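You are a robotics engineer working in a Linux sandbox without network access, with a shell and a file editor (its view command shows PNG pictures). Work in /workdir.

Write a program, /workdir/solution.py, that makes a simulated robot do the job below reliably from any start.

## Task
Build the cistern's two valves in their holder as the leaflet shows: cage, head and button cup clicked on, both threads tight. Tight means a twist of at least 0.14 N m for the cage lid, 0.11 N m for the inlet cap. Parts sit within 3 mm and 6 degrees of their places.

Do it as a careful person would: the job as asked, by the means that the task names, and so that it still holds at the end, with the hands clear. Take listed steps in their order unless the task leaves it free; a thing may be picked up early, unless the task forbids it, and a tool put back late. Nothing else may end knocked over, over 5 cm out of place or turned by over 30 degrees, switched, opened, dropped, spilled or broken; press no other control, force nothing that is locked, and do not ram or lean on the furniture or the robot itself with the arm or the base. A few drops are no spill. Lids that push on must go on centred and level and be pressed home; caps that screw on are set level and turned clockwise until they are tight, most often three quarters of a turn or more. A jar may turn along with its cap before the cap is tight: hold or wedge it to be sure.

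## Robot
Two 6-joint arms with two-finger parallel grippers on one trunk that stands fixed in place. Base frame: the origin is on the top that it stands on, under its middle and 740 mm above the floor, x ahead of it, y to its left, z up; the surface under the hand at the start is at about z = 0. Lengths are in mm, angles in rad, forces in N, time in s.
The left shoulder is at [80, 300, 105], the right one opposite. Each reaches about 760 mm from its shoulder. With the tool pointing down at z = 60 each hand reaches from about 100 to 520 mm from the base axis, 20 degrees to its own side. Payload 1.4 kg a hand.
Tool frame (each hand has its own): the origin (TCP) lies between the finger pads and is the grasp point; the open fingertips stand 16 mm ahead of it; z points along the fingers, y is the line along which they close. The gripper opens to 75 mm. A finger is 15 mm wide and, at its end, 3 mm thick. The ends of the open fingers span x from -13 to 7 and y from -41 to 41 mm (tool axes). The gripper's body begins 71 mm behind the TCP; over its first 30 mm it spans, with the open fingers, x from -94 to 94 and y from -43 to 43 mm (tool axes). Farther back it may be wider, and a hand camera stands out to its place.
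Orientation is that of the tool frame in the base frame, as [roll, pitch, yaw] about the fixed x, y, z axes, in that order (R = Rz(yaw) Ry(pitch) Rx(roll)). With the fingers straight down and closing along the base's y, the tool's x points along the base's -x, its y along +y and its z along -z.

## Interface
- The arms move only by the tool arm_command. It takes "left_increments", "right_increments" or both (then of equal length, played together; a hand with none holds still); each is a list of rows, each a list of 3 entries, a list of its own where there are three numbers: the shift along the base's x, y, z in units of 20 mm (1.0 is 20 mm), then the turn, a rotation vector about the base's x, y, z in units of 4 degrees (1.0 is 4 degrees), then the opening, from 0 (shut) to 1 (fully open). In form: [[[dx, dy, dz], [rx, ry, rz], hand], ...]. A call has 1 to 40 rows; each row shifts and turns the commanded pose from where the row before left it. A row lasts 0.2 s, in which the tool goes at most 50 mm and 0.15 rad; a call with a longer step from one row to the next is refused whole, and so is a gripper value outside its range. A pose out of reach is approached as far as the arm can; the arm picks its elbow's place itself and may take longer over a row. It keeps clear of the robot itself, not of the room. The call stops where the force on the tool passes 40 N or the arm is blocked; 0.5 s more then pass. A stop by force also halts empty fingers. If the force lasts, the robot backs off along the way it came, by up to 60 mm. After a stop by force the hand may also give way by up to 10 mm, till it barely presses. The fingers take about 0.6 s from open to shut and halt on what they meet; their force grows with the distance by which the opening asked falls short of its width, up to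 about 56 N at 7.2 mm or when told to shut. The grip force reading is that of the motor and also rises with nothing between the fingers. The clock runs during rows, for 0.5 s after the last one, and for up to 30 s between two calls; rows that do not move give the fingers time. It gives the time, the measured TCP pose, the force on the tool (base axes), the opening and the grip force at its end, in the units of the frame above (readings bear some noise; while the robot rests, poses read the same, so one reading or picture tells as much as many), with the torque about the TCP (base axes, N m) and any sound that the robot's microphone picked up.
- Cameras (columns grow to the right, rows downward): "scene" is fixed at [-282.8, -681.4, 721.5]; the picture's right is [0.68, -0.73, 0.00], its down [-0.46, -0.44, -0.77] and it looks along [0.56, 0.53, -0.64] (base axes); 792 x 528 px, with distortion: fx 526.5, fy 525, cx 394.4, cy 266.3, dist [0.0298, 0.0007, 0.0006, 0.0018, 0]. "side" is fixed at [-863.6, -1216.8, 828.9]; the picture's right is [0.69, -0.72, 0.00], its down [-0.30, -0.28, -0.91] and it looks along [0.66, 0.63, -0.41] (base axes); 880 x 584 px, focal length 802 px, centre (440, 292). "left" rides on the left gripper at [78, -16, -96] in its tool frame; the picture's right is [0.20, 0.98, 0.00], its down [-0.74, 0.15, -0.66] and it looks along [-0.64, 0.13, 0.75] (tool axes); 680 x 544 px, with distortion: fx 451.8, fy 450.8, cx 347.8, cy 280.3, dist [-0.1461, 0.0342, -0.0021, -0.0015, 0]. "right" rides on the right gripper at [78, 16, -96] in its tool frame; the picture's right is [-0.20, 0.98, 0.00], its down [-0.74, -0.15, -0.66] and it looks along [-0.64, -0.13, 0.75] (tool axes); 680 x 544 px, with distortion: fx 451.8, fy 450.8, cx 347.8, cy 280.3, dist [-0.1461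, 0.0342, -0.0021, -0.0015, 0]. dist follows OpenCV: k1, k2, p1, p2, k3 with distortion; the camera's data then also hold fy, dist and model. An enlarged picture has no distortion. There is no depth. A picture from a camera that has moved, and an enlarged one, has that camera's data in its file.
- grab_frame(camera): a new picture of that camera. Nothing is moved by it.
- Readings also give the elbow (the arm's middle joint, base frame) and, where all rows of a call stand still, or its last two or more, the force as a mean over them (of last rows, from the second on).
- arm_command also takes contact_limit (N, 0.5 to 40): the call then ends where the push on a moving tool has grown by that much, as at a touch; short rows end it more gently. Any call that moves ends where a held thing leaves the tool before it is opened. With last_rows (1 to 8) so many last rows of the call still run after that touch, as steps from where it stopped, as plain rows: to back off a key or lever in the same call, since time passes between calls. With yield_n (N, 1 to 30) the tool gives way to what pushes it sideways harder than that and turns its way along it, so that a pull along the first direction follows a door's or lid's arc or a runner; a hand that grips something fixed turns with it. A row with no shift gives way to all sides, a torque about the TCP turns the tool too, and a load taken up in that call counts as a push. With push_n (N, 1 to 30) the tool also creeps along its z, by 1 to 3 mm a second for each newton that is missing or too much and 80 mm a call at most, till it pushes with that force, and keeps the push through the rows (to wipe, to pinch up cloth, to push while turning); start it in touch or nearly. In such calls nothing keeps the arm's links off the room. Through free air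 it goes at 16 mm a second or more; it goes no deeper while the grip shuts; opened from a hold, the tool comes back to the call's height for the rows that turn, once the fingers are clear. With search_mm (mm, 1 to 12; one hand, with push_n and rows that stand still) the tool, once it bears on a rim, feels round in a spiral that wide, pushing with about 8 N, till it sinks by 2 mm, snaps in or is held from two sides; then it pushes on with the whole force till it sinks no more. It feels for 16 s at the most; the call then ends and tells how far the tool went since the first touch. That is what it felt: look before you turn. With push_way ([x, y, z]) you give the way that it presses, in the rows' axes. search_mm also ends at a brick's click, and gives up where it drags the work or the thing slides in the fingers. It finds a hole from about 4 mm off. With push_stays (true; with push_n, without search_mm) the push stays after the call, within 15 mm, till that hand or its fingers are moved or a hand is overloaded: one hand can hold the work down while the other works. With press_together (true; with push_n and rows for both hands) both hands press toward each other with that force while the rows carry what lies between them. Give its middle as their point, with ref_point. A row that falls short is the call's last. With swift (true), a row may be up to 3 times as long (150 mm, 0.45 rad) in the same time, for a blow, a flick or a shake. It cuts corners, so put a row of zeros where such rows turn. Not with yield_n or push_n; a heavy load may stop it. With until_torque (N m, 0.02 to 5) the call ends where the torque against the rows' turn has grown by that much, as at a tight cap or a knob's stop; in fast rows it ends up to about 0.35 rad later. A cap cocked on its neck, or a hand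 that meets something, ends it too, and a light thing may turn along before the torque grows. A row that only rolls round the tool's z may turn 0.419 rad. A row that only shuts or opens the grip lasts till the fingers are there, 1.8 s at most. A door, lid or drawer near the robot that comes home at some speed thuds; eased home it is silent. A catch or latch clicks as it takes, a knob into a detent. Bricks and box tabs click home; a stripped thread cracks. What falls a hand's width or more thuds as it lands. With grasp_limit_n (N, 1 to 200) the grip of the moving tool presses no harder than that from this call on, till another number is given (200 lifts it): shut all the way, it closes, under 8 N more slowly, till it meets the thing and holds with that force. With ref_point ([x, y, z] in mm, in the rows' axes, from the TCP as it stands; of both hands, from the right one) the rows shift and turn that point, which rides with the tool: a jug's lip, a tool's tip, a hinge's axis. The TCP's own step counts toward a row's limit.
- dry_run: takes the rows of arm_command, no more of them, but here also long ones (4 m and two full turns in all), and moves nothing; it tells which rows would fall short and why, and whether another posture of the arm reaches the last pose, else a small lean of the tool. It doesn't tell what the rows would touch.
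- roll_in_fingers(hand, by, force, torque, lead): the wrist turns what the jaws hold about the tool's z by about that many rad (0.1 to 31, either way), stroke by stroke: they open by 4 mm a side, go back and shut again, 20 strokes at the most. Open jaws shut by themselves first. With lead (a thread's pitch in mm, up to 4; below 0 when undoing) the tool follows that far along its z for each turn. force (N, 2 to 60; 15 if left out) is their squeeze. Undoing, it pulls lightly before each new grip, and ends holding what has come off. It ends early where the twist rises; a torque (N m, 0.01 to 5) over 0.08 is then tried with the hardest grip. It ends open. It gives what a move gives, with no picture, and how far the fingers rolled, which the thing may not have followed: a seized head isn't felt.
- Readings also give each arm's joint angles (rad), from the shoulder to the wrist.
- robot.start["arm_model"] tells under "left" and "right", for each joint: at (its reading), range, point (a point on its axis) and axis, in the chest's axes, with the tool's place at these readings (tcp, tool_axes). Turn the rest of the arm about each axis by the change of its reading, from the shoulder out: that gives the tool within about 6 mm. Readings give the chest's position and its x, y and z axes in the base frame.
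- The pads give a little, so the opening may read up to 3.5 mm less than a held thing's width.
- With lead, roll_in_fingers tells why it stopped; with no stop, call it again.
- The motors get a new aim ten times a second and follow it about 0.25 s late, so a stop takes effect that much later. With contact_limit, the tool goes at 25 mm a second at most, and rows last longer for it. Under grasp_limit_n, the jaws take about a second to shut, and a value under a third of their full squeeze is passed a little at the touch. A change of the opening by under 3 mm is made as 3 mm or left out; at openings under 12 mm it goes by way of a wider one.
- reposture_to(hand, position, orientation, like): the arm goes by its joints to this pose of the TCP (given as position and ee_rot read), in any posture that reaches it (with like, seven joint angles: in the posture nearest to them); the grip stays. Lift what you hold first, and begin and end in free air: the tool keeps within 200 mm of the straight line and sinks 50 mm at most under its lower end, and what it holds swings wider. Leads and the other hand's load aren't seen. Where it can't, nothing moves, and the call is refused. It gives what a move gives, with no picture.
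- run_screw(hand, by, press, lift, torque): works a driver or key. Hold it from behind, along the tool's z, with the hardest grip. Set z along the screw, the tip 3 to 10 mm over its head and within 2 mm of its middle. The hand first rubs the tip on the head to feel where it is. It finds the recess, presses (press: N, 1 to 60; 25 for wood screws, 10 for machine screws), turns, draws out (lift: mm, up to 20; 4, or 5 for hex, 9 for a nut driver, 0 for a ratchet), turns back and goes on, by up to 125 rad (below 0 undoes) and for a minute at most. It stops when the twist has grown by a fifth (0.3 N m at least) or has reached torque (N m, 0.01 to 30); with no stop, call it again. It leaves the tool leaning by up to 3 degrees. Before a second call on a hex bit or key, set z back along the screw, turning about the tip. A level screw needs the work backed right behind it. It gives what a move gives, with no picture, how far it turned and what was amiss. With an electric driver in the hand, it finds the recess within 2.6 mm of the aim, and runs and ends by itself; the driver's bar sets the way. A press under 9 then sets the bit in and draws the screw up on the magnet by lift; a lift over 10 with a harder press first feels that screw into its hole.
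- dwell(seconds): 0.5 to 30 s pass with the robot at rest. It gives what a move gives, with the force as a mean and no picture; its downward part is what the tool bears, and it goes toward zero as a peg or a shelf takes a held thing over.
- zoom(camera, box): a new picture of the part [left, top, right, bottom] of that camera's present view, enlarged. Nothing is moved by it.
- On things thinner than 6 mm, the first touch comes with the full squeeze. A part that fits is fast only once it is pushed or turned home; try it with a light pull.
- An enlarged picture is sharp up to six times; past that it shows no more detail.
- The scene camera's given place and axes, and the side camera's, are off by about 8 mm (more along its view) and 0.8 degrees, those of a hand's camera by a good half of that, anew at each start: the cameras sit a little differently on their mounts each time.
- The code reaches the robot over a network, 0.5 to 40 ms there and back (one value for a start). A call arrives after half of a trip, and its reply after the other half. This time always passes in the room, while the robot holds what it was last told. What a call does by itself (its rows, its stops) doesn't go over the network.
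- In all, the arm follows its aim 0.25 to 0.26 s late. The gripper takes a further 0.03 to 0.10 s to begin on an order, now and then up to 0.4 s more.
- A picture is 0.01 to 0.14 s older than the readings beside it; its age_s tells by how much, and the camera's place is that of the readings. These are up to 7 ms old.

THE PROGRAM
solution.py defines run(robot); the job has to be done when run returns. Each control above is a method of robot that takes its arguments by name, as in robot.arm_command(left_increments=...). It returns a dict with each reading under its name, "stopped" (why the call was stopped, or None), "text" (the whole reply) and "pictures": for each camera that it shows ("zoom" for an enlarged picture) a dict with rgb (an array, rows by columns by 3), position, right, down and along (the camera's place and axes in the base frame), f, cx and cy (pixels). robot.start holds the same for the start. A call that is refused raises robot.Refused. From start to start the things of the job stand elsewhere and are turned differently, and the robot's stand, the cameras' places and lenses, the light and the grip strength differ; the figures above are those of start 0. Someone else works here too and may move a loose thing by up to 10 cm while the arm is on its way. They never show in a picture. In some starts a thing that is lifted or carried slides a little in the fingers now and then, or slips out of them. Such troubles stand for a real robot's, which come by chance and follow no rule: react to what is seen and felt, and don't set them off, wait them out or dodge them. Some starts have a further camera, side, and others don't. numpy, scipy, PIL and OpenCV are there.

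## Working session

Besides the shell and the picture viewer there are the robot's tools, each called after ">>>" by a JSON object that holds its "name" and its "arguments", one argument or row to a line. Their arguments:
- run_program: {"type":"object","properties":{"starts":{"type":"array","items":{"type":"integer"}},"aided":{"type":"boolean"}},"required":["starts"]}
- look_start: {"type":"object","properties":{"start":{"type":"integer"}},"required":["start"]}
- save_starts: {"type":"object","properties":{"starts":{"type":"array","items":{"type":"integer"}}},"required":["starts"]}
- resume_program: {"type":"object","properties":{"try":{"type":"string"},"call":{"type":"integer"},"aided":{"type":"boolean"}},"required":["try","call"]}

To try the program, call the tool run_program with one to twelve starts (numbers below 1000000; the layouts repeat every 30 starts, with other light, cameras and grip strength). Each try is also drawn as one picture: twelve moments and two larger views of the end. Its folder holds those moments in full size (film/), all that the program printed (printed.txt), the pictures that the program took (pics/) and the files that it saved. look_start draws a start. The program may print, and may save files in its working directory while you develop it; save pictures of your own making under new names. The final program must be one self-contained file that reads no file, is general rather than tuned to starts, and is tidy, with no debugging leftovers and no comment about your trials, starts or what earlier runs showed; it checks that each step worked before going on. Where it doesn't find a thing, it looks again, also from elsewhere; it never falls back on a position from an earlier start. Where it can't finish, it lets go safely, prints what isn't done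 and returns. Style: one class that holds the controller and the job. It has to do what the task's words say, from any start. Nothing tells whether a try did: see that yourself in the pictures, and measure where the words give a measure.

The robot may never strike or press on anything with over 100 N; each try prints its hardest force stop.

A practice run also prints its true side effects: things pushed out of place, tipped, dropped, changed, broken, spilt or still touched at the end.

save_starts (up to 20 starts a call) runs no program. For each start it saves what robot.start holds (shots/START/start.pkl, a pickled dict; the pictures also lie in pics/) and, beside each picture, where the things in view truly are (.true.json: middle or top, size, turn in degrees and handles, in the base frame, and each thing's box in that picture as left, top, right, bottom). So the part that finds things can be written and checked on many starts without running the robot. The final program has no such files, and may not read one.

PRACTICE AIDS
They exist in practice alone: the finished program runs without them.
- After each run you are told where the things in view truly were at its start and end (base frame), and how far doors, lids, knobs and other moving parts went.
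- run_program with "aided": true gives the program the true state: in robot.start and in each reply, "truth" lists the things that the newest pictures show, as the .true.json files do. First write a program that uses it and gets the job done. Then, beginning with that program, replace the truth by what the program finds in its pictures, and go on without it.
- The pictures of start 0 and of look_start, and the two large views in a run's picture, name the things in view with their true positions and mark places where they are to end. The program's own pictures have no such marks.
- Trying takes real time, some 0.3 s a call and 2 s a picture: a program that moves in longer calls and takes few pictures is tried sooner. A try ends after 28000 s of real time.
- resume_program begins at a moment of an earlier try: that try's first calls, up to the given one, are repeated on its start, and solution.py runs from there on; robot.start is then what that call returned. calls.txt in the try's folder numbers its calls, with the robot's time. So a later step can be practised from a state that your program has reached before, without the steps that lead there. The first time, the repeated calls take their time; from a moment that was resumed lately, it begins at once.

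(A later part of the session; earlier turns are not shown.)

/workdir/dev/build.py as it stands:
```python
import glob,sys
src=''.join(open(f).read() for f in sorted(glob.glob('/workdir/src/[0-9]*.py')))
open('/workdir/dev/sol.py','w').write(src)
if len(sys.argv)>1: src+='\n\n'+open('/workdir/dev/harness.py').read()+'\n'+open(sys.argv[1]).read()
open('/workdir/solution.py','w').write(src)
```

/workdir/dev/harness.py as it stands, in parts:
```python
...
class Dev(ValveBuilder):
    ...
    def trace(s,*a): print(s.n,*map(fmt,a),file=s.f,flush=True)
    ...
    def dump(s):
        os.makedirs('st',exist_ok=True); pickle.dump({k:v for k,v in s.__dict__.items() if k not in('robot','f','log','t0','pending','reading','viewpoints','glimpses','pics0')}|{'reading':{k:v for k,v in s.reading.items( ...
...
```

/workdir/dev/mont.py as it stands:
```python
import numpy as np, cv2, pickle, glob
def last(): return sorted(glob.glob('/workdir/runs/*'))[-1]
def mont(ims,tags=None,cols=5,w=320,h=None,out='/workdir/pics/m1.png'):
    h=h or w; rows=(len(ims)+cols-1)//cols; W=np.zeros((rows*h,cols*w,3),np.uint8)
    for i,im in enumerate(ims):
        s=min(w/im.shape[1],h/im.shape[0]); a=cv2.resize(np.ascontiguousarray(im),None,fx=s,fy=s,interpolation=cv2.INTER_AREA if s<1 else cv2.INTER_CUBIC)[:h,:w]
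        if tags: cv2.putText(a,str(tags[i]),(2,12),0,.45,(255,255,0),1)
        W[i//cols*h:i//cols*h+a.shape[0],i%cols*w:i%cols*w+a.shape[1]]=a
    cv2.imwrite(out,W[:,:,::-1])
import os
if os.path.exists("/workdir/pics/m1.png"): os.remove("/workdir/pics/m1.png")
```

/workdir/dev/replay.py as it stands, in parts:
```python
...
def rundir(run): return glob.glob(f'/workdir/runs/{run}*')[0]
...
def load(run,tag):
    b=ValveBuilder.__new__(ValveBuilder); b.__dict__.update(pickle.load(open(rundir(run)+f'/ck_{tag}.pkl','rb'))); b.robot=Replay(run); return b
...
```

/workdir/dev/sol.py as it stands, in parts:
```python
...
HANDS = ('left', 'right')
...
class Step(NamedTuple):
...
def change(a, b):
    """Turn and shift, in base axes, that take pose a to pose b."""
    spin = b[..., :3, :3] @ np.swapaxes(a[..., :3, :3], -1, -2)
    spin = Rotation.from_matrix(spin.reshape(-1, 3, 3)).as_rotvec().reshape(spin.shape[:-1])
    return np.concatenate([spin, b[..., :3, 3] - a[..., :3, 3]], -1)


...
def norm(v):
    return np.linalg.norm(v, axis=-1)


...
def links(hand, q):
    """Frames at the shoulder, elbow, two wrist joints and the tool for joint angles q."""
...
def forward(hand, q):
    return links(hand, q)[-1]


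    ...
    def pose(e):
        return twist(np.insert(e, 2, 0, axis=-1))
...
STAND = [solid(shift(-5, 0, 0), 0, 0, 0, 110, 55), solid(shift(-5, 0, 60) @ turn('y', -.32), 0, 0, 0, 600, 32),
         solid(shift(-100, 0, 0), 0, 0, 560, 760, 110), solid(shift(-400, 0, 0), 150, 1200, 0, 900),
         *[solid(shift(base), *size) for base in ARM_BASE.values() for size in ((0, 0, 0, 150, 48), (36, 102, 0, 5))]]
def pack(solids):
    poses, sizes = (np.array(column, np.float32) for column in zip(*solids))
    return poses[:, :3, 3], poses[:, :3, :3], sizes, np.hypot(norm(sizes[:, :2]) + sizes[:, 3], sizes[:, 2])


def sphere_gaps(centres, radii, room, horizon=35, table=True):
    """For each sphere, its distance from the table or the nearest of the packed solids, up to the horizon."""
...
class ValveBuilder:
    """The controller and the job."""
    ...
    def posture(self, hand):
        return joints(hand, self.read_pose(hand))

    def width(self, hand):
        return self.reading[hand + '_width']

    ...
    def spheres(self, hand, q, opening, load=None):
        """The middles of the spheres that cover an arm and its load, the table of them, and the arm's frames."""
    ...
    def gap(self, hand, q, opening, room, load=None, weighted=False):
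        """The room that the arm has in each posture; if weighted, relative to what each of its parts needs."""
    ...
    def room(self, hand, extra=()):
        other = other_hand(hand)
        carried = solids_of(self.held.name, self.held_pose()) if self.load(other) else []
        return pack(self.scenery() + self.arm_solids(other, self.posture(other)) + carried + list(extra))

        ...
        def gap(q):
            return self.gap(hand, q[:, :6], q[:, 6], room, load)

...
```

```bash
cd /workdir/dev; export OMP_NUM_THREADS=1; cat > t41.py <<'EOF'
from replay import *
def state(run,n):
    b=ValveBuilder.__new__(ValveBuilder); b.__dict__.update(pickle.load(open(rundir(run)+f'/st/{n}.pkl','rb'))); b.trace=print; return b
if __name__=='__main__':
    for n in (29,31,33,36,185,192):
        b=state('041_start4',n)
        for h in HANDS:
            q=b.posture(h); fr=links(h,q)
            m,t,_=b.spheres(h,q[None],[b.width(h)]); g=sphere_gaps(m,t[:,3],b.room(h),100)[0]
            print(n,h,q,'elbow',fr[1][:3,3].round(),'wrist',fr[2][:3,3].round(),fr[3][:3,3].round(),'tcp',fr[4][:3,3].round(),'gap %.0f'%g.min(),m[0,g.argmin()].round())
    print(b.known['holder'].pose[:3,3],b.known['height ring'].pose[:3,3])
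EOF
python t41.py; ls ../runs/041_start4/film | head -20
```

```text
29 left [-0.59  0.13  1.86  0.81  0.9  -1.91] elbow [105. 270. 367.] wrist [311. 132. 322.] [332. 118. 252.] tcp [276. -33. 191.] gap 33 [215. 193. 375.]
29 right [ 1.67  0.49  1.13  1.34  0.23 -1.33] elbow [  45. -157.  338.] wrist [ 20.  90. 386.] [ 19. 103. 314.] tcp [ 96. 129. 162.] gap 30 [  55. -222.  219.]
31 left [-0.11  0.16  2.06  1.27 -1.22  1.73] elbow [122. 293. 366.] wrist [352. 267. 266.] [327. 270. 196.] tcp [348. 440. 178.] gap 43 [ 99. 297. 238.]
31 right [ 1.67  0.49  1.13  1.34  0.23 -1.33] elbow [  45. -157.  338.] wrist [ 20.  90. 386.] [ 19. 103. 314.] tcp [ 96. 129. 162.] gap 30 [  56. -223.  219.]
33 left [ 0.46 -0.37  2.55  1.16 -1.04  1.04] elbow [ -7. 267. 352.] wrist [204. 371. 259.] [190. 364. 186.] tcp [ 89. 495. 140.] gap 31 [  5. 277. 313.]
33 right [ 1.67  0.49  1.13  1.37  0.23 -1.33] elbow [  45. -157.  338.] wrist [ 20.  89. 388.] [ 19. 101. 315.] tcp [ 96. 123. 163.] gap 30 [  56. -223.  219.]
36 left [ 0.47 -0.37  2.55  1.16 -1.04  1.04] elbow [ -8. 266. 351.] wrist [202. 371. 260.] [189. 365. 187.] tcp [ 88. 496. 140.] gap 33 [ 33. 290. 228.]
36 right [ 0.93  0.51  0.84  1.32 -0.38 -0.36] elbow [ 150. -180.  335.] wrist [286.   1. 446.] [306.  28. 380.] tcp [289.  84. 218.] gap 30 [ 114. -237.  217.]
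185 left [-1.8  -0.56  2.49  1.23 -0.8  -1.43] elbow [ 87. 416. 329.] wrist [ 30. 172. 297.] [ 30. 174. 223.] tcp [119. 164.  76.] gap 22 [ 68. 352. 217.]
185 right [ 0.63 -0.07  1.35  1.   -0.46  0.68] elbow [  61. -299.  368.] wrist [ 238. -171.  495.] [ 283. -138.  447.] tcp [291. -10. 331.] gap 41 [  69. -294.  236.]
192 left [-1.8  -0.5   2.64  1.03 -0.83 -1.42] elbow [ 84. 405. 336.] wrist [ 31. 171. 257.] [ 31. 173. 183.] tcp [124. 161.  39.] gap 12 [128. 173.  24.]
192 right [ 0.63 -0.07  1.35  1.   -0.46  0.68] elbow [  61. -299.  368.] wrist [ 238. -171.  495.] [ 283. -138.  447.] tcp [291. -10. 331.] gap 41 [  69. -294.  236.]
[404.28 272.82  -0.27] [115.57 148.74  -0.01]
00_0s.png
01_27s.png
02_47s.png
03_74s.png
04_96s.png
05_117s.png
06_146s.png
07_176s.png
08_221s.png
09_279s.png
10_331s.png
11_395s.png
```

View /workdir/runs/041_start4/film.png

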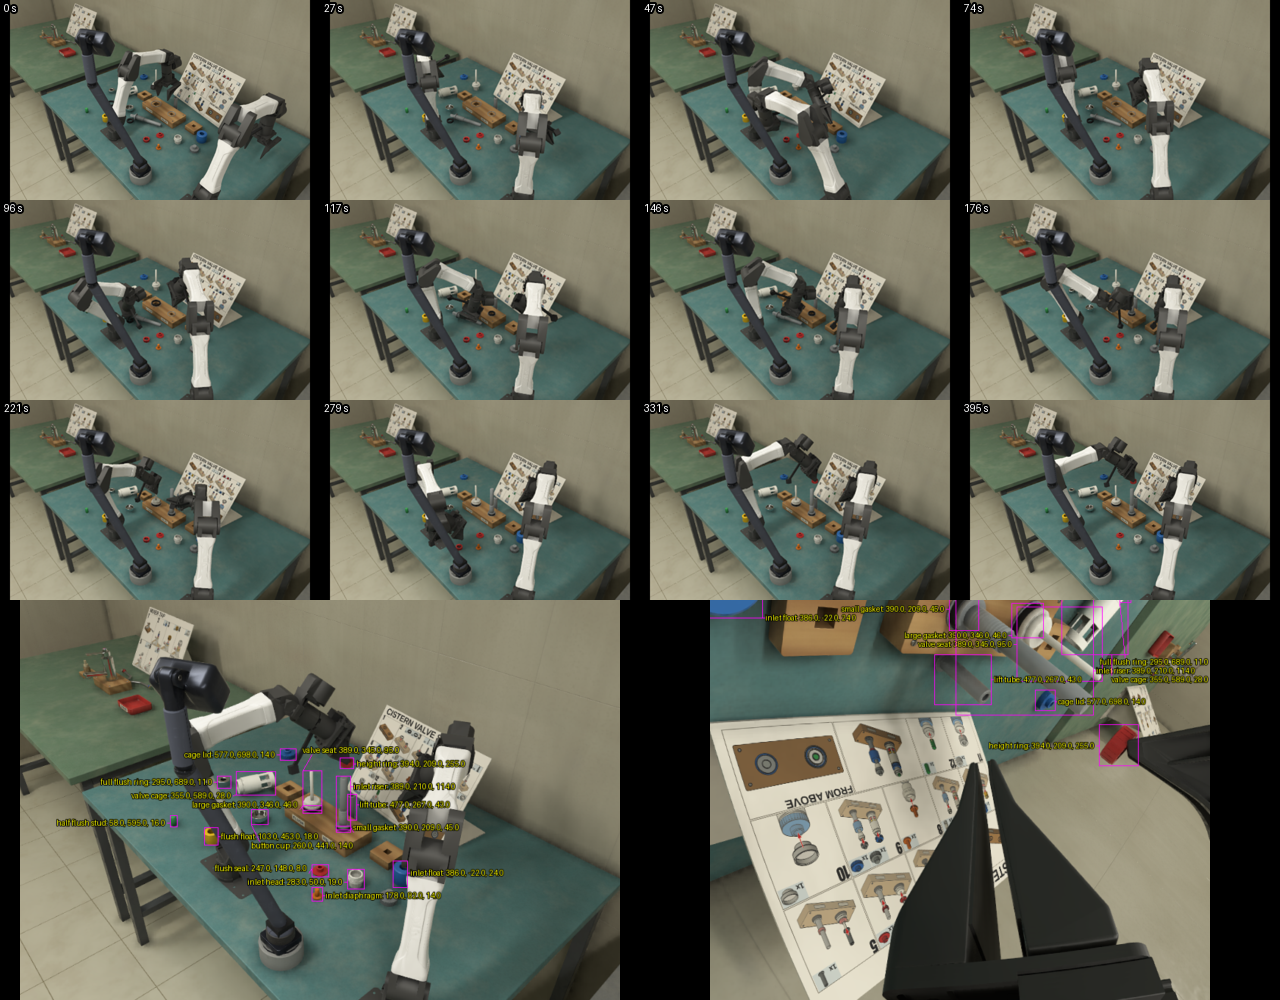

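```bash
cd /workdir/dev; export OMP_NUM_THREADS=1
cat > e_dry.py <<'EOF'
def run(robot):
    b=Dev(robot); rng=np.random.default_rng(1); out=[]
    hand='left'
    q=rng.uniform((-2.3,-1.4,.6,-1.45,-1.45,-1.95),(2.3,1.3,2.98,1.45,1.45,1.95),(300000,6))
    fr=links(hand,q); t=fr[-1]
    keep=(t[:,2,2]<.1)&(t[:,2,3]>5)&(t[:,2,3]<300)&(t[:,0,3]>20)&((norm(t[:,:2,3]-(60,300))<260)|(norm(t[:,:2,3])<230)|(norm(t[:,:2,3]-(60,-300))<230))
    q=q[keep][:12000]
    g=np.concatenate([b.gap(hand,q[i:i+1000],np.full(len(q[i:i+1000]),50),pack(STAND)) for i in range(0,len(q),1000)])
    q=q[g>0][:700]
    start=forward(hand,b.aim[hand])
    for goal in q:
        e=change(start,forward(hand,goal))
        r=robot.dry_run(left_increments=[[(e[3:]/20).tolist(),(np.degrees(e[:3])/4).tolist(),.7]])
        out.append((goal,r['text']))
    pickle.dump(out,open('dry.pkl','wb'))
    for k in range(2):
        p=np.array(b.reading['left_position'])
        r=robot.reposture_to(hand='left',position=(p+(0,0,3*k)).tolist(),orientation=b.reading['left_ee_rot'],like=b.reading['left_joint angles'])
        b.trace(r['t'],p,r['left_position'],r['left_joint angles'],r['text'][:200])
EOF
python build.py e_dry.py
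```

```text
(no output)
```

>>> {"name": "run_program", "arguments": {
  "starts": [4]
}}

```text
start 4: the program ran to its end; ended at 7 s after 702 calls; force stops 0; side effects: none; picture: runs/042_start4/film.png
truly, at the start (base frame, mm): large gasket middle [212.0, 576.0, 6.0], turned 11.0 degrees; valve seat middle [540.0, 519.0, 77.0], turned 18.0 degrees; flush seal middle [247.0, 148.0, 8.0], turned 154.0 degrees; lift tube middle [477.0, 267.0, 43.0], turned 103.0 degrees; flush float middle [103.0, 453.0, 18.0], turned -133.0 degrees; full flush ring middle [295.0, 689.0, 11.0], turned -129.0 degrees; half flush stud middle [58.0, 595.0, 16.0], turned 113.0 degrees; small gasket middle [200.0, 355.0, 5.0], turned -61.0 degrees; inlet riser middle [262.0, 289.0, 16.0], turned 27.0 degrees; height ring middle [168.0, 167.0, 7.0], turned 31.0 degrees; inlet float middle [386.0, -22.0, 24.0], turned 98.0 degrees; inlet diaphragm middle [178.0, 82.0, 14.0], turned -26.0 degrees; valve cage middle [355.0, 589.0, 28.0], turned 162.0 degrees; cage lid middle [577.0, 698.0, 14.0], turned -132.0 degrees; button cup middle [260.0, 441.0, 14.0], turned 35.0 degrees; inlet head middle [283.0, 50.0, 19.0], turned -54.0 degrees
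truly, at the end (base frame, mm): large gasket middle [212.0, 576.0, 6.0], turned 11.0 degrees; valve seat middle [540.0, 519.0, 77.0], turned 18.0 degrees; flush seal middle [247.0, 148.0, 8.0], turned 154.0 degrees; lift tube middle [477.0, 267.0, 43.0], turned 103.0 degrees; flush float middle [103.0, 453.0, 18.0], turned -133.0 degrees; full flush ring middle [295.0, 689.0, 11.0], turned -129.0 degrees; half flush stud middle [58.0, 595.0, 16.0], turned 113.0 degrees; small gasket middle [200.0, 355.0, 5.0], turned -61.0 degrees; inlet riser middle [262.0, 289.0, 16.0], turned 27.0 degrees; height ring middle [168.0, 167.0, 7.0], turned 31.0 degrees; inlet float middle [386.0, -22.0, 24.0], turned 98.0 degrees; inlet diaphragm middle [178.0, 82.0, 14.0], turned -26.0 degrees; valve cage middle [355.0, 589.0, 28.0], turned 162.0 degrees; cage lid middle [577.0, 698.0, 14.0], turned -132.0 degrees; button cup middle [260.0, 441.0, 14.0], turned 35.0 degrees; inlet head middle [283.0, 50.0, 19.0], turned -54.0 degrees
```

```bash
cd /workdir/dev; cat ../runs/042*/out.txt | cut -c1-300; python - <<'EOF'
import pickle,re,collections,glob
d=pickle.load(open(glob.glob('/workdir/runs/042*/dry.pkl')[0],'rb'))
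c=collections.Counter(re.sub(r'[-\d.]+','#',t)[:260] for q,t in d)
for k,v in c.most_common(12): print(v,k)
EOF
```

```text
0 6.30 [398.8 296.9 118.8] [398.8, 296.7, 118.8] [0.005, 0.449, 0.0, 1.3, 1.407, 1.566, 0.005] t: 6.3
left_position: [398.8, 296.7, 118.8]
left_ee_rot: [-3.136, -0.016, -3.142]
left_ft_force: [-0.1, 0.0, 0.9]
left_moment: [0.0, -0.02, 0.01]
left_width: 75.0
left_grip_force: 0.0
left_joint angle
0 7.00 [398.8 296.9 118.8] [398.8, 296.1, 121.9] [0.009, 0.449, 0.0, 1.288, 1.419, 1.566, 0.005] t: 7.0
left_position: [398.8, 296.1, 121.9]
left_ee_rot: [-3.136, -0.014, 3.14]
left_ft_force: [2.7, -0.2, 0.8]
left_moment: [0.01, 0.01, 0.0]
left_width: 75.0
left_grip_force: 0.1
left_joint angles: 
556 every row is in reach
58 left hand would fall short: row # (row #: joint # at its end (# is at the shoulder); short by # mm and # rad; another posture of the arm reaches the last pose)
32 left hand would fall short: row # (row #: the arm would meet the robot's body; short by # mm and # rad; no clear posture reaches the last pose from here; it does with the tool turned by [#, #, #] rad about the base axes)
20 left hand would fall short: row # (row #: the arm would meet the robot's body; short by # mm and # rad; another posture of the arm reaches the last pose)
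18 left hand would fall short: row # (row #: the arm would meet the other arm; short by # mm and # rad; no clear posture reaches the last pose from here)
11 left hand would fall short: row # (row #: the arm would meet the other arm; short by # mm and # rad; no clear posture reaches the last pose from here; it does with the tool turned by [#, #, #] rad about the base axes)
2 left hand would fall short: row # (row #: joint # at its end (# is at the shoulder); short by # mm and # rad; no clear posture reaches the last pose from here; it does with the tool turned by [#, #, #] rad about the base axes)
1 left hand would fall short: row # (row #: joint # at its end (# is at the shoulder); short by # mm and # rad; no clear posture reaches the last pose from here)
1 left hand would fall short: row # (row #: the arm would meet the robot's body; short by # mm and # rad; no clear posture reaches the last pose from here)
1 left hand would fall short: row # (row #: the arm can't take that pose from this posture; short by # mm and # rad; another posture of the arm reaches the last pose)
```

```bash
cd /workdir; wc -l src/*.py dev/*.py | tail -60; ls runs | tail
```

```text
   467 src/5_see.py
   141 src/6_plan.py
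   373 src/7_act.py
    25 dev/arm1.py
    31 dev/arm2.py
    53 dev/ba.py
    20 dev/ba1.py
   160 dev/ba2.py
     5 dev/build.py
    10 dev/cr.py
    19 dev/e_dry.py
     8 dev/e_job.py
     7 dev/e_res.py
    15 dev/e_seal.py
    36 dev/e_show.py
     5 dev/e_survey.py
     7 dev/e_thr.py
    12 dev/ed.py
    45 dev/exp.py
    60 dev/fing.py
    20 dev/fr.py
    56 dev/harness.py
    13 dev/hv.py
    39 dev/kin.py
    11 dev/lg.py
    11 dev/mont.py
     7 dev/mv.py
    26 dev/ov.py
    69 dev/prof2.py
    50 dev/prof3.py
    48 dev/refine.py
    16 dev/refine2.py
    38 dev/replay.py
  2031 dev/sol.py
    21 dev/t1.py
    15 dev/t10.py
    24 dev/t11.py
     9 dev/t12.py
    13 dev/t13.py
    13 dev/t14.py
    15 dev/t15.py
    15 dev/t16.py
    18 dev/t17.py
    30 dev/t18.py
     7 dev/t19.py
     4 dev/t2.py
    21 dev/t20.py
    29 dev/t21.py
    16 dev/t3.py
    12 dev/t30.py
    15 dev/t4.py
    16 dev/t40.py
    11 dev/t41.py
     9 dev/t5.py
     6 dev/t6.py
    26 dev/t7.py
    19 dev/t8.py
    13 dev/t9.py
    98 dev/vis0.py
  5459 total
038_start1
039_start1
040_start1
041_start0
041_start2
041_start3
041_start4
041_start5
041_start7
042_start4
```

```bash
cd /workdir; cat src/1_base.py
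```

```text
"""Builds the cistern's inlet valve and flush valve in their holder.

The hand cameras fit shape models to everything on the table. The same sightings calibrate the arms, whose
readings are a few degrees off. Each part is then picked up, measured in the fingers, set on its place and
checked, in the leaflet's order. Lengths are in mm, angles in rad and poses are 4 x 4 matrices.
"""
from functools import lru_cache
from itertools import islice
from types import SimpleNamespace
from typing import NamedTuple

import cv2
import numpy as np
from scipy import sparse
from scipy.sparse.linalg import spsolve
from scipy.spatial.transform import Rotation

cv2.setNumThreads(1)

# ---------------------------------------------------------------- the robot

HANDS = ('left', 'right')
ARM_BASE = {'left': (60, 300, 0), 'right': (60, -300, 0)}
UPPER_ARM, FOREARM, ELBOW_BEND, WRIST, HAND_LENGTH, TCP_OFFSET = 264, 252.24, .2402, 74, 166.3, 44
JOINT_MIN = np.array([-2.58, -1.535, .3, -1.535, -1.535, -2.059])
JOINT_MAX = np.array([2.58, 2.059, 3.054, 1.535, 1.535, 2.059])
# Expected size of an arm's errors: joint offsets, tilt and shift of its base and of its tool, sag of 4 joints.
ARM_ERRORS = np.array([.025] * 6 + [.02, .02, 5, 5, 5] + [.006, .006, 2, 2, 2] + [.001, .001, .006, .006])
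PLAY = np.array([.003] * 3 + [.6] * 3)      # what remains of the tool's pose error once these are known
STIFFNESS = np.array([80, 80, 80, 10, 10, 10])   # of the joints, N m / rad
FRICTION = np.array([.002, .003, .0035, .003, .003, .0035])     # how far a moving joint trails its aim
FULL_OPENING = 75
# Cross sections of a finger: z, front x, back x, and the inner and outer y beyond half the opening.
FINGER = np.array([[14.35, 4.94, -5.77, 0, 2.92], [.85, 4.98, -18.2, .04, 5.25], [-13.4, 5.33, -31, .9, 7.7],
                   [-50.5, 5.13, -66.8, 3.55, 23.45], [-57.3, 3.8, -95, 3.24, 24.45]])
BODY_ROW = 470                              # below this row a hand camera sees its own gripper

# ---------------------------------------------------------------- the things


def sleeve(inner, outer, height, chamfer, lead=1.5):
    """The half cross section of a ring that is alike at both ends."""
    foot = [(inner, lead), (inner + lead, 0), (outer - chamfer, 0), (outer, chamfer)]
    return foot + [(r, height - z) for r, z in foot[::-1]]


# Round parts: colour and half cross section (radius, height), standing the way they are built in.
PARTS = {
    'large gasket': ('black', sleeve(21, 28, 11, 1.2)),
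    'small gasket': ('black', sleeve(12, 20, 10, 1.2)),
    'inlet riser': ('grey', [(0, 22), (10, 22), (11.5, 23.5), (11.5, 32), (19.6, 32), (19.6, 37.1), (13.1, 37.1),
                             (13.1, 87.1), (10.5, 87.1), (10.5, 190), (8.5, 192), (0, 192)]),
    'valve seat': ('white', [(0, 22), (18.9, 22), (20.4, 23.5), (20.4, 33.3), (28, 33.3), (28, 40.6), (23.4, 40.6),
                             (23.4, 49.6), (22, 51), (5.1, 51), (5.1, 150.8), (2.9, 153), (0, 153)]),
    'height ring': ('red', [(12.2, 0), (16.9, 0), (16.9, 14), (12.2, 14), (10.9, 12.7), (10.9, 1.3)]),
    'flush seal': ('red', [(5.6, 1.1), (6.7, 0), (21, 0), (21, 3.8), (9.3, 3.8), (9.3, 16), (6.4, 16), (5.6, 15.2)]),
    'lift tube': ('grey', [(5.5, 1.3), (6.8, 0), (17, 0), (17, 3.6), (11, 3.6), (11, 84.7), (9.7, 86), (6.3, 86),
                           (5.5, 85.2)]),
    'inlet float': ('blue', sleeve(11.3, 27, 48, 2.5, 1.8)),
    'flush float': ('yellow', sleeve(11.6, 21.5, 36, 1.5)),
    'inlet head': ('white', [(0, 19), (11, 19), (11, 1.3), (12.3, 0), (16, 0), (16, 20), (21, 20), (21, 26), (18, 26),
                             (18, 37), (17, 38), (14.8, 38), (14.8, 25), (0, 25)]),
    'valve cage': ('white', [(24.1, 1.4), (25.5, 0), (28, 0), (28, 106), (24, 106), (24, 119), (23, 120), (20, 120),
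                             (20, 104), (24.1, 104)]),
    'inlet diaphragm': ('orange', [(0, 0), (12.4, 0), (13.4, 1), (13.4, 4.2), (6, 4.2), (6, 25.6), (4.9, 26.7),
                                   (0, 26.7)]),
    'inlet cap': ('grey', [(0, 27), (7, 27), (7, 12.8), (18.5, 12.8), (18.5, 1.2), (19.7, 0), (22.5, 0), (22.5, 15),
                           (11, 15), (11, 28.6), (9.6, 30), (0, 30)]),
    'cage lid': ('blue', [(9, 12.6), (24.5, 12.6), (24.5, 1), (25.5, 0), (28, 0), (28, 15.5), (13, 15.5), (13, 26.8),
                          (11.8, 28), (9, 28)]),
    'button cup': ('chrome', [(0, 13), (13.5, 13), (13.5, 1.2), (14.7, 0), (16.8, 0), (16.8, 14), (25, 14), (25, 27),
                              (22.8, 27), (21.6, 25.8), (21.6, 15.1), (0, 15.1)]),
    'full flush ring': ('chrome', sleeve(9.4, 21, 22, 1.3, 1.3)),
    'half flush stud': ('green', [(0, 0), (7.5, 0), (8.9, 1.4), (8.9, 29.6), (7.5, 31), (0, 31)]),
}
PEGS = {'inlet riser': 7.5, 'valve seat': 12.8}     # half side of the square peg under the part
PEG_LENGTH = 22
SOFT = ('flush seal', 'inlet diaphragm')            # squashed by the fingers
GASKETS = ('large gasket', 'small gasket')          # soft rings, taken by their wall
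HOLDER_TOP = 40
FLUSH, INLET = 68, -68                              # the sockets along the holder, whose x axis points to the leaflet
BLOCKS = {'flush block': (14, 218), 'inlet block': (8.5, -213)}     # half side of the socket, y beside the holder
LEAFLET_WIDTH, LEAFLET_HEIGHT, LEAFLET_LEAN = 425, 305, .54


class Step(NamedTuple):
    on: str             # what the part goes on
    seat: float         # the height of its foot there, once it is home
    entry: float        # the height at which the two first meet
    joint: str          # laid, peg, slid, tight, click or thread
    holds: tuple        # the heights at which the fingers may take it
    force: float        # their squeeze
    y: float = 0


# The leaflet's steps in their order.
STEPS = {
    'large gasket': Step('holder', HOLDER_TOP, 43, 'laid', (7.8,), 10, FLUSH),
    'small gasket': Step('holder', HOLDER_TOP, 43, 'laid', (7.5,), 10, INLET),
    'inlet riser': Step('holder', 18, 50, 'peg', (70, 100, 120, 140, 160), 40, INLET),
    'valve seat': Step('holder', 18, 51, 'peg', (100, 85, 115, 70, 130), 40, FLUSH),
    'height ring': Step('inlet riser', 87, 192, 'slid', (8,), 20),
    'flush seal': Step('valve seat', 51, 153, 'tight', (12,), 14),
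    'lift tube': Step('valve seat', 67, 153, 'slid', (45, 60, 72), 25),
    'inlet float': Step('inlet riser', 101, 192, 'slid', (28, 38), 20),
    'flush float': Step('lift tube', 3.6, 86, 'slid', (20, 28), 20),
    'inlet head': Step('inlet riser', 173.7, 192, 'click', (23, 33.5), 45),
    'valve cage': Step('valve seat', 41, 153, 'click', (75, 90, 60), 45),
    'inlet diaphragm': Step('inlet head', 25.7, 38, 'laid', (21,), 8),
    'inlet cap': Step('inlet head', 26.5, 52.4, 'thread', (8, 22.5), 17),
    'cage lid': Step('valve cage', 107.4, 120, 'thread', (8, 22.5), 17),
    'button cup': Step('cage lid', 15.5, 28, 'click', (19,), 45),
    'full flush ring': Step('button cup', 15.1, 27, 'laid', (19, 11), 20),
    'half flush stud': Step('full flush ring', 0, 22, 'laid', (28, 16), 15),
}

TIGHT = {'inlet cap': .11, 'cage lid': .14}         # the twist that is asked for, N m
FREE_TWIST = .08                                    # what is felt as a rule while a cap runs free

# Hues as log(red / green) and log(blue / green), both taken relative to the table.
HUES = {'table': (0, 0), 'plain': (.28, -.01), 'wood': (.52, -.36), 'red': (1.28, -.01), 'orange': (.84, -.86),
        'yellow': (.46, -1.28), 'green': (-.5, -.5), 'blue': (-.35, .47)}
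TABLE_HUE = (-.29, -.04, 4.7)
BRIGHTNESS = {'black': (-9, -.3), 'grey': (-1.05, .7), 'white': (-.6, 9), 'chrome': (-9, 9)}
SURE, FOUND, TRACKED = .72, .6, .5           # the quality of a fit beyond doubt, of a new thing's and of a known one's
# How far a thing may be from the pose that it is noted at: turns and shifts about x (where its top points), y and z.
STANDING = (.003, .003, 10, 100, 100, .2)
LYING = (1, .03, 10, 100, 100, 1.5)
LOOSE = (.3, .2, 10, 100, 100, 10)
BUILT_IN = (.06, .06, .1, 2, 2, 2)
SETTLED = (.008, .008, .03, .8, .8, .5)
IN_HAND = (.012, .05, .08, 2, .5, 2)        # y along the fingers' closing line, z along the part

# ---------------------------------------------------------------- poses


def shift(x, y=None, z=None):
    """Translation by (x, y, z), or by an array of such vectors."""
    p = np.asarray(x, float) if y is None else np.stack(np.broadcast_arrays(x, y, z), -1)
    pose = np.tile(np.eye(4), p.shape[:-1] + (1, 1))
    pose[..., :3, 3] = p
    return pose


def turn(axis, angle):
    """Rotation about 'x', 'y' or 'z' by an angle or an array of angles."""
    i, j = {'x': (1, 2), 'y': (2, 0), 'z': (0, 1)}[axis]
    pose = np.tile(np.eye(4), np.shape(angle) + (1, 1))
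    pose[..., i, i] = pose[..., j, j] = np.cos(angle)
    pose[..., j, i] = np.sin(angle)
    pose[..., i, j] = -pose[..., j, i]
    return pose


def twist(e):
    """Pose from a rotation vector and a shift."""
    e = np.asarray(e, float)
    pose = shift(e[..., 3:])
    pose[..., :3, :3] = Rotation.from_rotvec(e[..., :3].reshape(-1, 3)).as_matrix().reshape(e.shape[:-1] + (3, 3))
    return pose


def change(a, b):
    """Turn and shift, in base axes, that take pose a to pose b."""
    spin = b[..., :3, :3] @ np.swapaxes(a[..., :3, :3], -1, -2)
    spin = Rotation.from_matrix(spin.reshape(-1, 3, 3)).as_rotvec().reshape(spin.shape[:-1])
    return np.concatenate([spin, b[..., :3, 3] - a[..., :3, 3]], -1)


def changed(pose, e):
    """The pose after a turn about its own origin and a shift, both in base axes."""
    out = twist(e) @ pose
    out[..., :3, 3] = pose[..., :3, 3] + np.asarray(e)[..., 3:]
    return out


def unspun(pose, like):
    """The pose turned about its own z axis to be as like the other as it can."""
    d = inverse(like) @ pose
    return pose @ turn('z', np.arctan2(d[..., 0, 1] - d[..., 1, 0], d[..., 0, 0] + d[..., 1, 1]))


def heading(pose):
    """The turn about the vertical that takes x to where the pose's z axis points."""
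    return turn('z', np.arctan2(pose[..., 1, 2], pose[..., 0, 2]))


def inverse(pose):
    return np.linalg.inv(pose)


def apply(pose, points):
    points = np.asarray(points, float)
    if points.ndim == 1:
        return pose[..., :3, :3] @ points + pose[..., :3, 3]
    return points @ np.swapaxes(pose[..., :3, :3], -1, -2) + pose[..., None, :3, 3]


def adjoint(pose):
    """Carries a small twist from the frame 'pose' into the frame that 'pose' is given in."""
    out = np.zeros(pose.shape[:-2] + (6, 6))
    out[..., :3, :3] = out[..., 3:, 3:] = pose[..., :3, :3]
    out[..., 3:, :3] = np.cross(pose[..., :3, 3:], pose[..., :3, :3], axis=-2)
    return out


def norm(v):
    return np.linalg.norm(v, axis=-1)


def unit(v):
    return v / (norm(v)[..., None] + 1e-12)


def wrap(angle, period=2 * np.pi):
    return (angle + period / 2) % period - period / 2


def leaning(azimuth, tilt):
    """Tool pointing down, its fingers leaning by tilt towards the azimuth (camera on the low side)."""
    return turn('z', azimuth) @ turn('y', np.pi - np.asarray(tilt))


# ---------------------------------------------------------------- arm kinematics

def other_hand(hand):
    return HANDS[1 - HANDS.index(hand)]


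def links(hand, q):
    """Frames at the shoulder, elbow, two wrist joints and the tool for joint angles q."""
    q = np.moveaxis(q, -1, 0)
    shoulder = shift(ARM_BASE[hand]) @ turn('z', q[0]) @ shift(20, 0, 105) @ turn('y', q[1])
    elbow = shoulder @ shift(0, 0, UPPER_ARM) @ turn('y', q[2] - ELBOW_BEND)
    pitch = elbow @ shift(0, 0, FOREARM) @ turn('y', q[3] + ELBOW_BEND)
    yaw = pitch @ shift(0, 0, WRIST) @ turn('x', q[4])
    return shoulder, elbow, pitch, yaw, yaw @ turn('z', q[5]) @ shift(TCP_OFFSET, 0, HAND_LENGTH)


def forward(hand, q):
    return links(hand, q)[-1]


def joints(hand, pose):
    """Joint angles for tool poses; poses out of reach give a straight elbow, which is out of range."""
    x, y, z = np.moveaxis(apply(pose, (-TCP_OFFSET, 0, -HAND_LENGTH)) - ARM_BASE[hand], -1, 0)
    base = np.arctan2(y, x)
    m = turn('z', -base) @ pose
    pitch = np.arctan2(m[..., 0, 2], m[..., 2, 2]) % (2 * np.pi)
    out, up = np.hypot(x, y) - 20 - WRIST * np.sin(pitch), z - 105 - WRIST * np.cos(pitch)
    bend = np.arccos(np.clip((out ** 2 + up ** 2 - UPPER_ARM ** 2 - FOREARM ** 2) / (2 * UPPER_ARM * FOREARM), -1, 1))
    lift = np.arctan2(out, up) - np.arctan2(FOREARM * np.sin(bend), UPPER_ARM + FOREARM * np.cos(bend))
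    return np.stack([base, lift, bend + ELBOW_BEND, pitch - lift - bend - ELBOW_BEND,
                     -np.arcsin(np.clip(m[..., 1, 2], -1, 1)), np.arctan2(m[..., 1, 0], m[..., 1, 1])], -1)


def joint_margin(q):
    return np.minimum(q - JOINT_MIN, JOINT_MAX - q).min(-1)


def joint_errors(q, errors):
    """How far the joints truly are from their readings: an offset, and sag under the weight they carry."""
    upper, fore, pitch = q[..., 1], q[..., 1] + q[..., 2] - ELBOW_BEND, q[..., 1:4].sum(-1)
    wrist = np.sin(pitch) * (.9 + .57 * np.cos(q[..., 4]))
    elbow = wrist + 4.85 * np.sin(fore)
    zero = 0 * wrist
    load = np.stack([zero, elbow + 8.25 * np.sin(upper), elbow, wrist, .57 * np.cos(pitch) * np.sin(q[..., 4]), zero], -1)
    return errors[..., :6] + load * errors[..., [16, 16, 17, 18, 19, 19]]


def mount_errors(hand, errors):
    """Where the arm's base and its tool truly are, relative to where they should be."""
    def pose(e):
        return twist(np.insert(e, 2, 0, axis=-1))
    return shift(ARM_BASE[hand]) @ pose(errors[..., 6:11]) @ inverse(shift(ARM_BASE[hand])), pose(errors[..., 11:16])


def true_links(hand, q, errors):
    base, tool = mount_errors(hand, errors)
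    *frames, last = links(hand, q + joint_errors(q, errors))
    return [base @ frame for frame in (*frames, last @ tool)]


def true_pose(hand, q, errors):
    return true_links(hand, q, errors)[-1]


def bend(hand, q, force, point=(0, 0, 0)):
    """How far the joints' aims must pass q for that point of the tool to press with the force."""
    nudged = forward(hand, q[..., None, :] + 1e-3 * np.eye(6))
    return (apply(nudged, point) - apply(forward(hand, q), point)[..., None, :]) @ force / STIFFNESS


def true_joints(hand, pose, errors):
    """The joint readings at which the tool truly is at the pose."""
    base, tool = mount_errors(hand, errors)
    q = joints(hand, inverse(base) @ pose @ inverse(tool))
    return q - joint_errors(q - errors[:6], errors)
```

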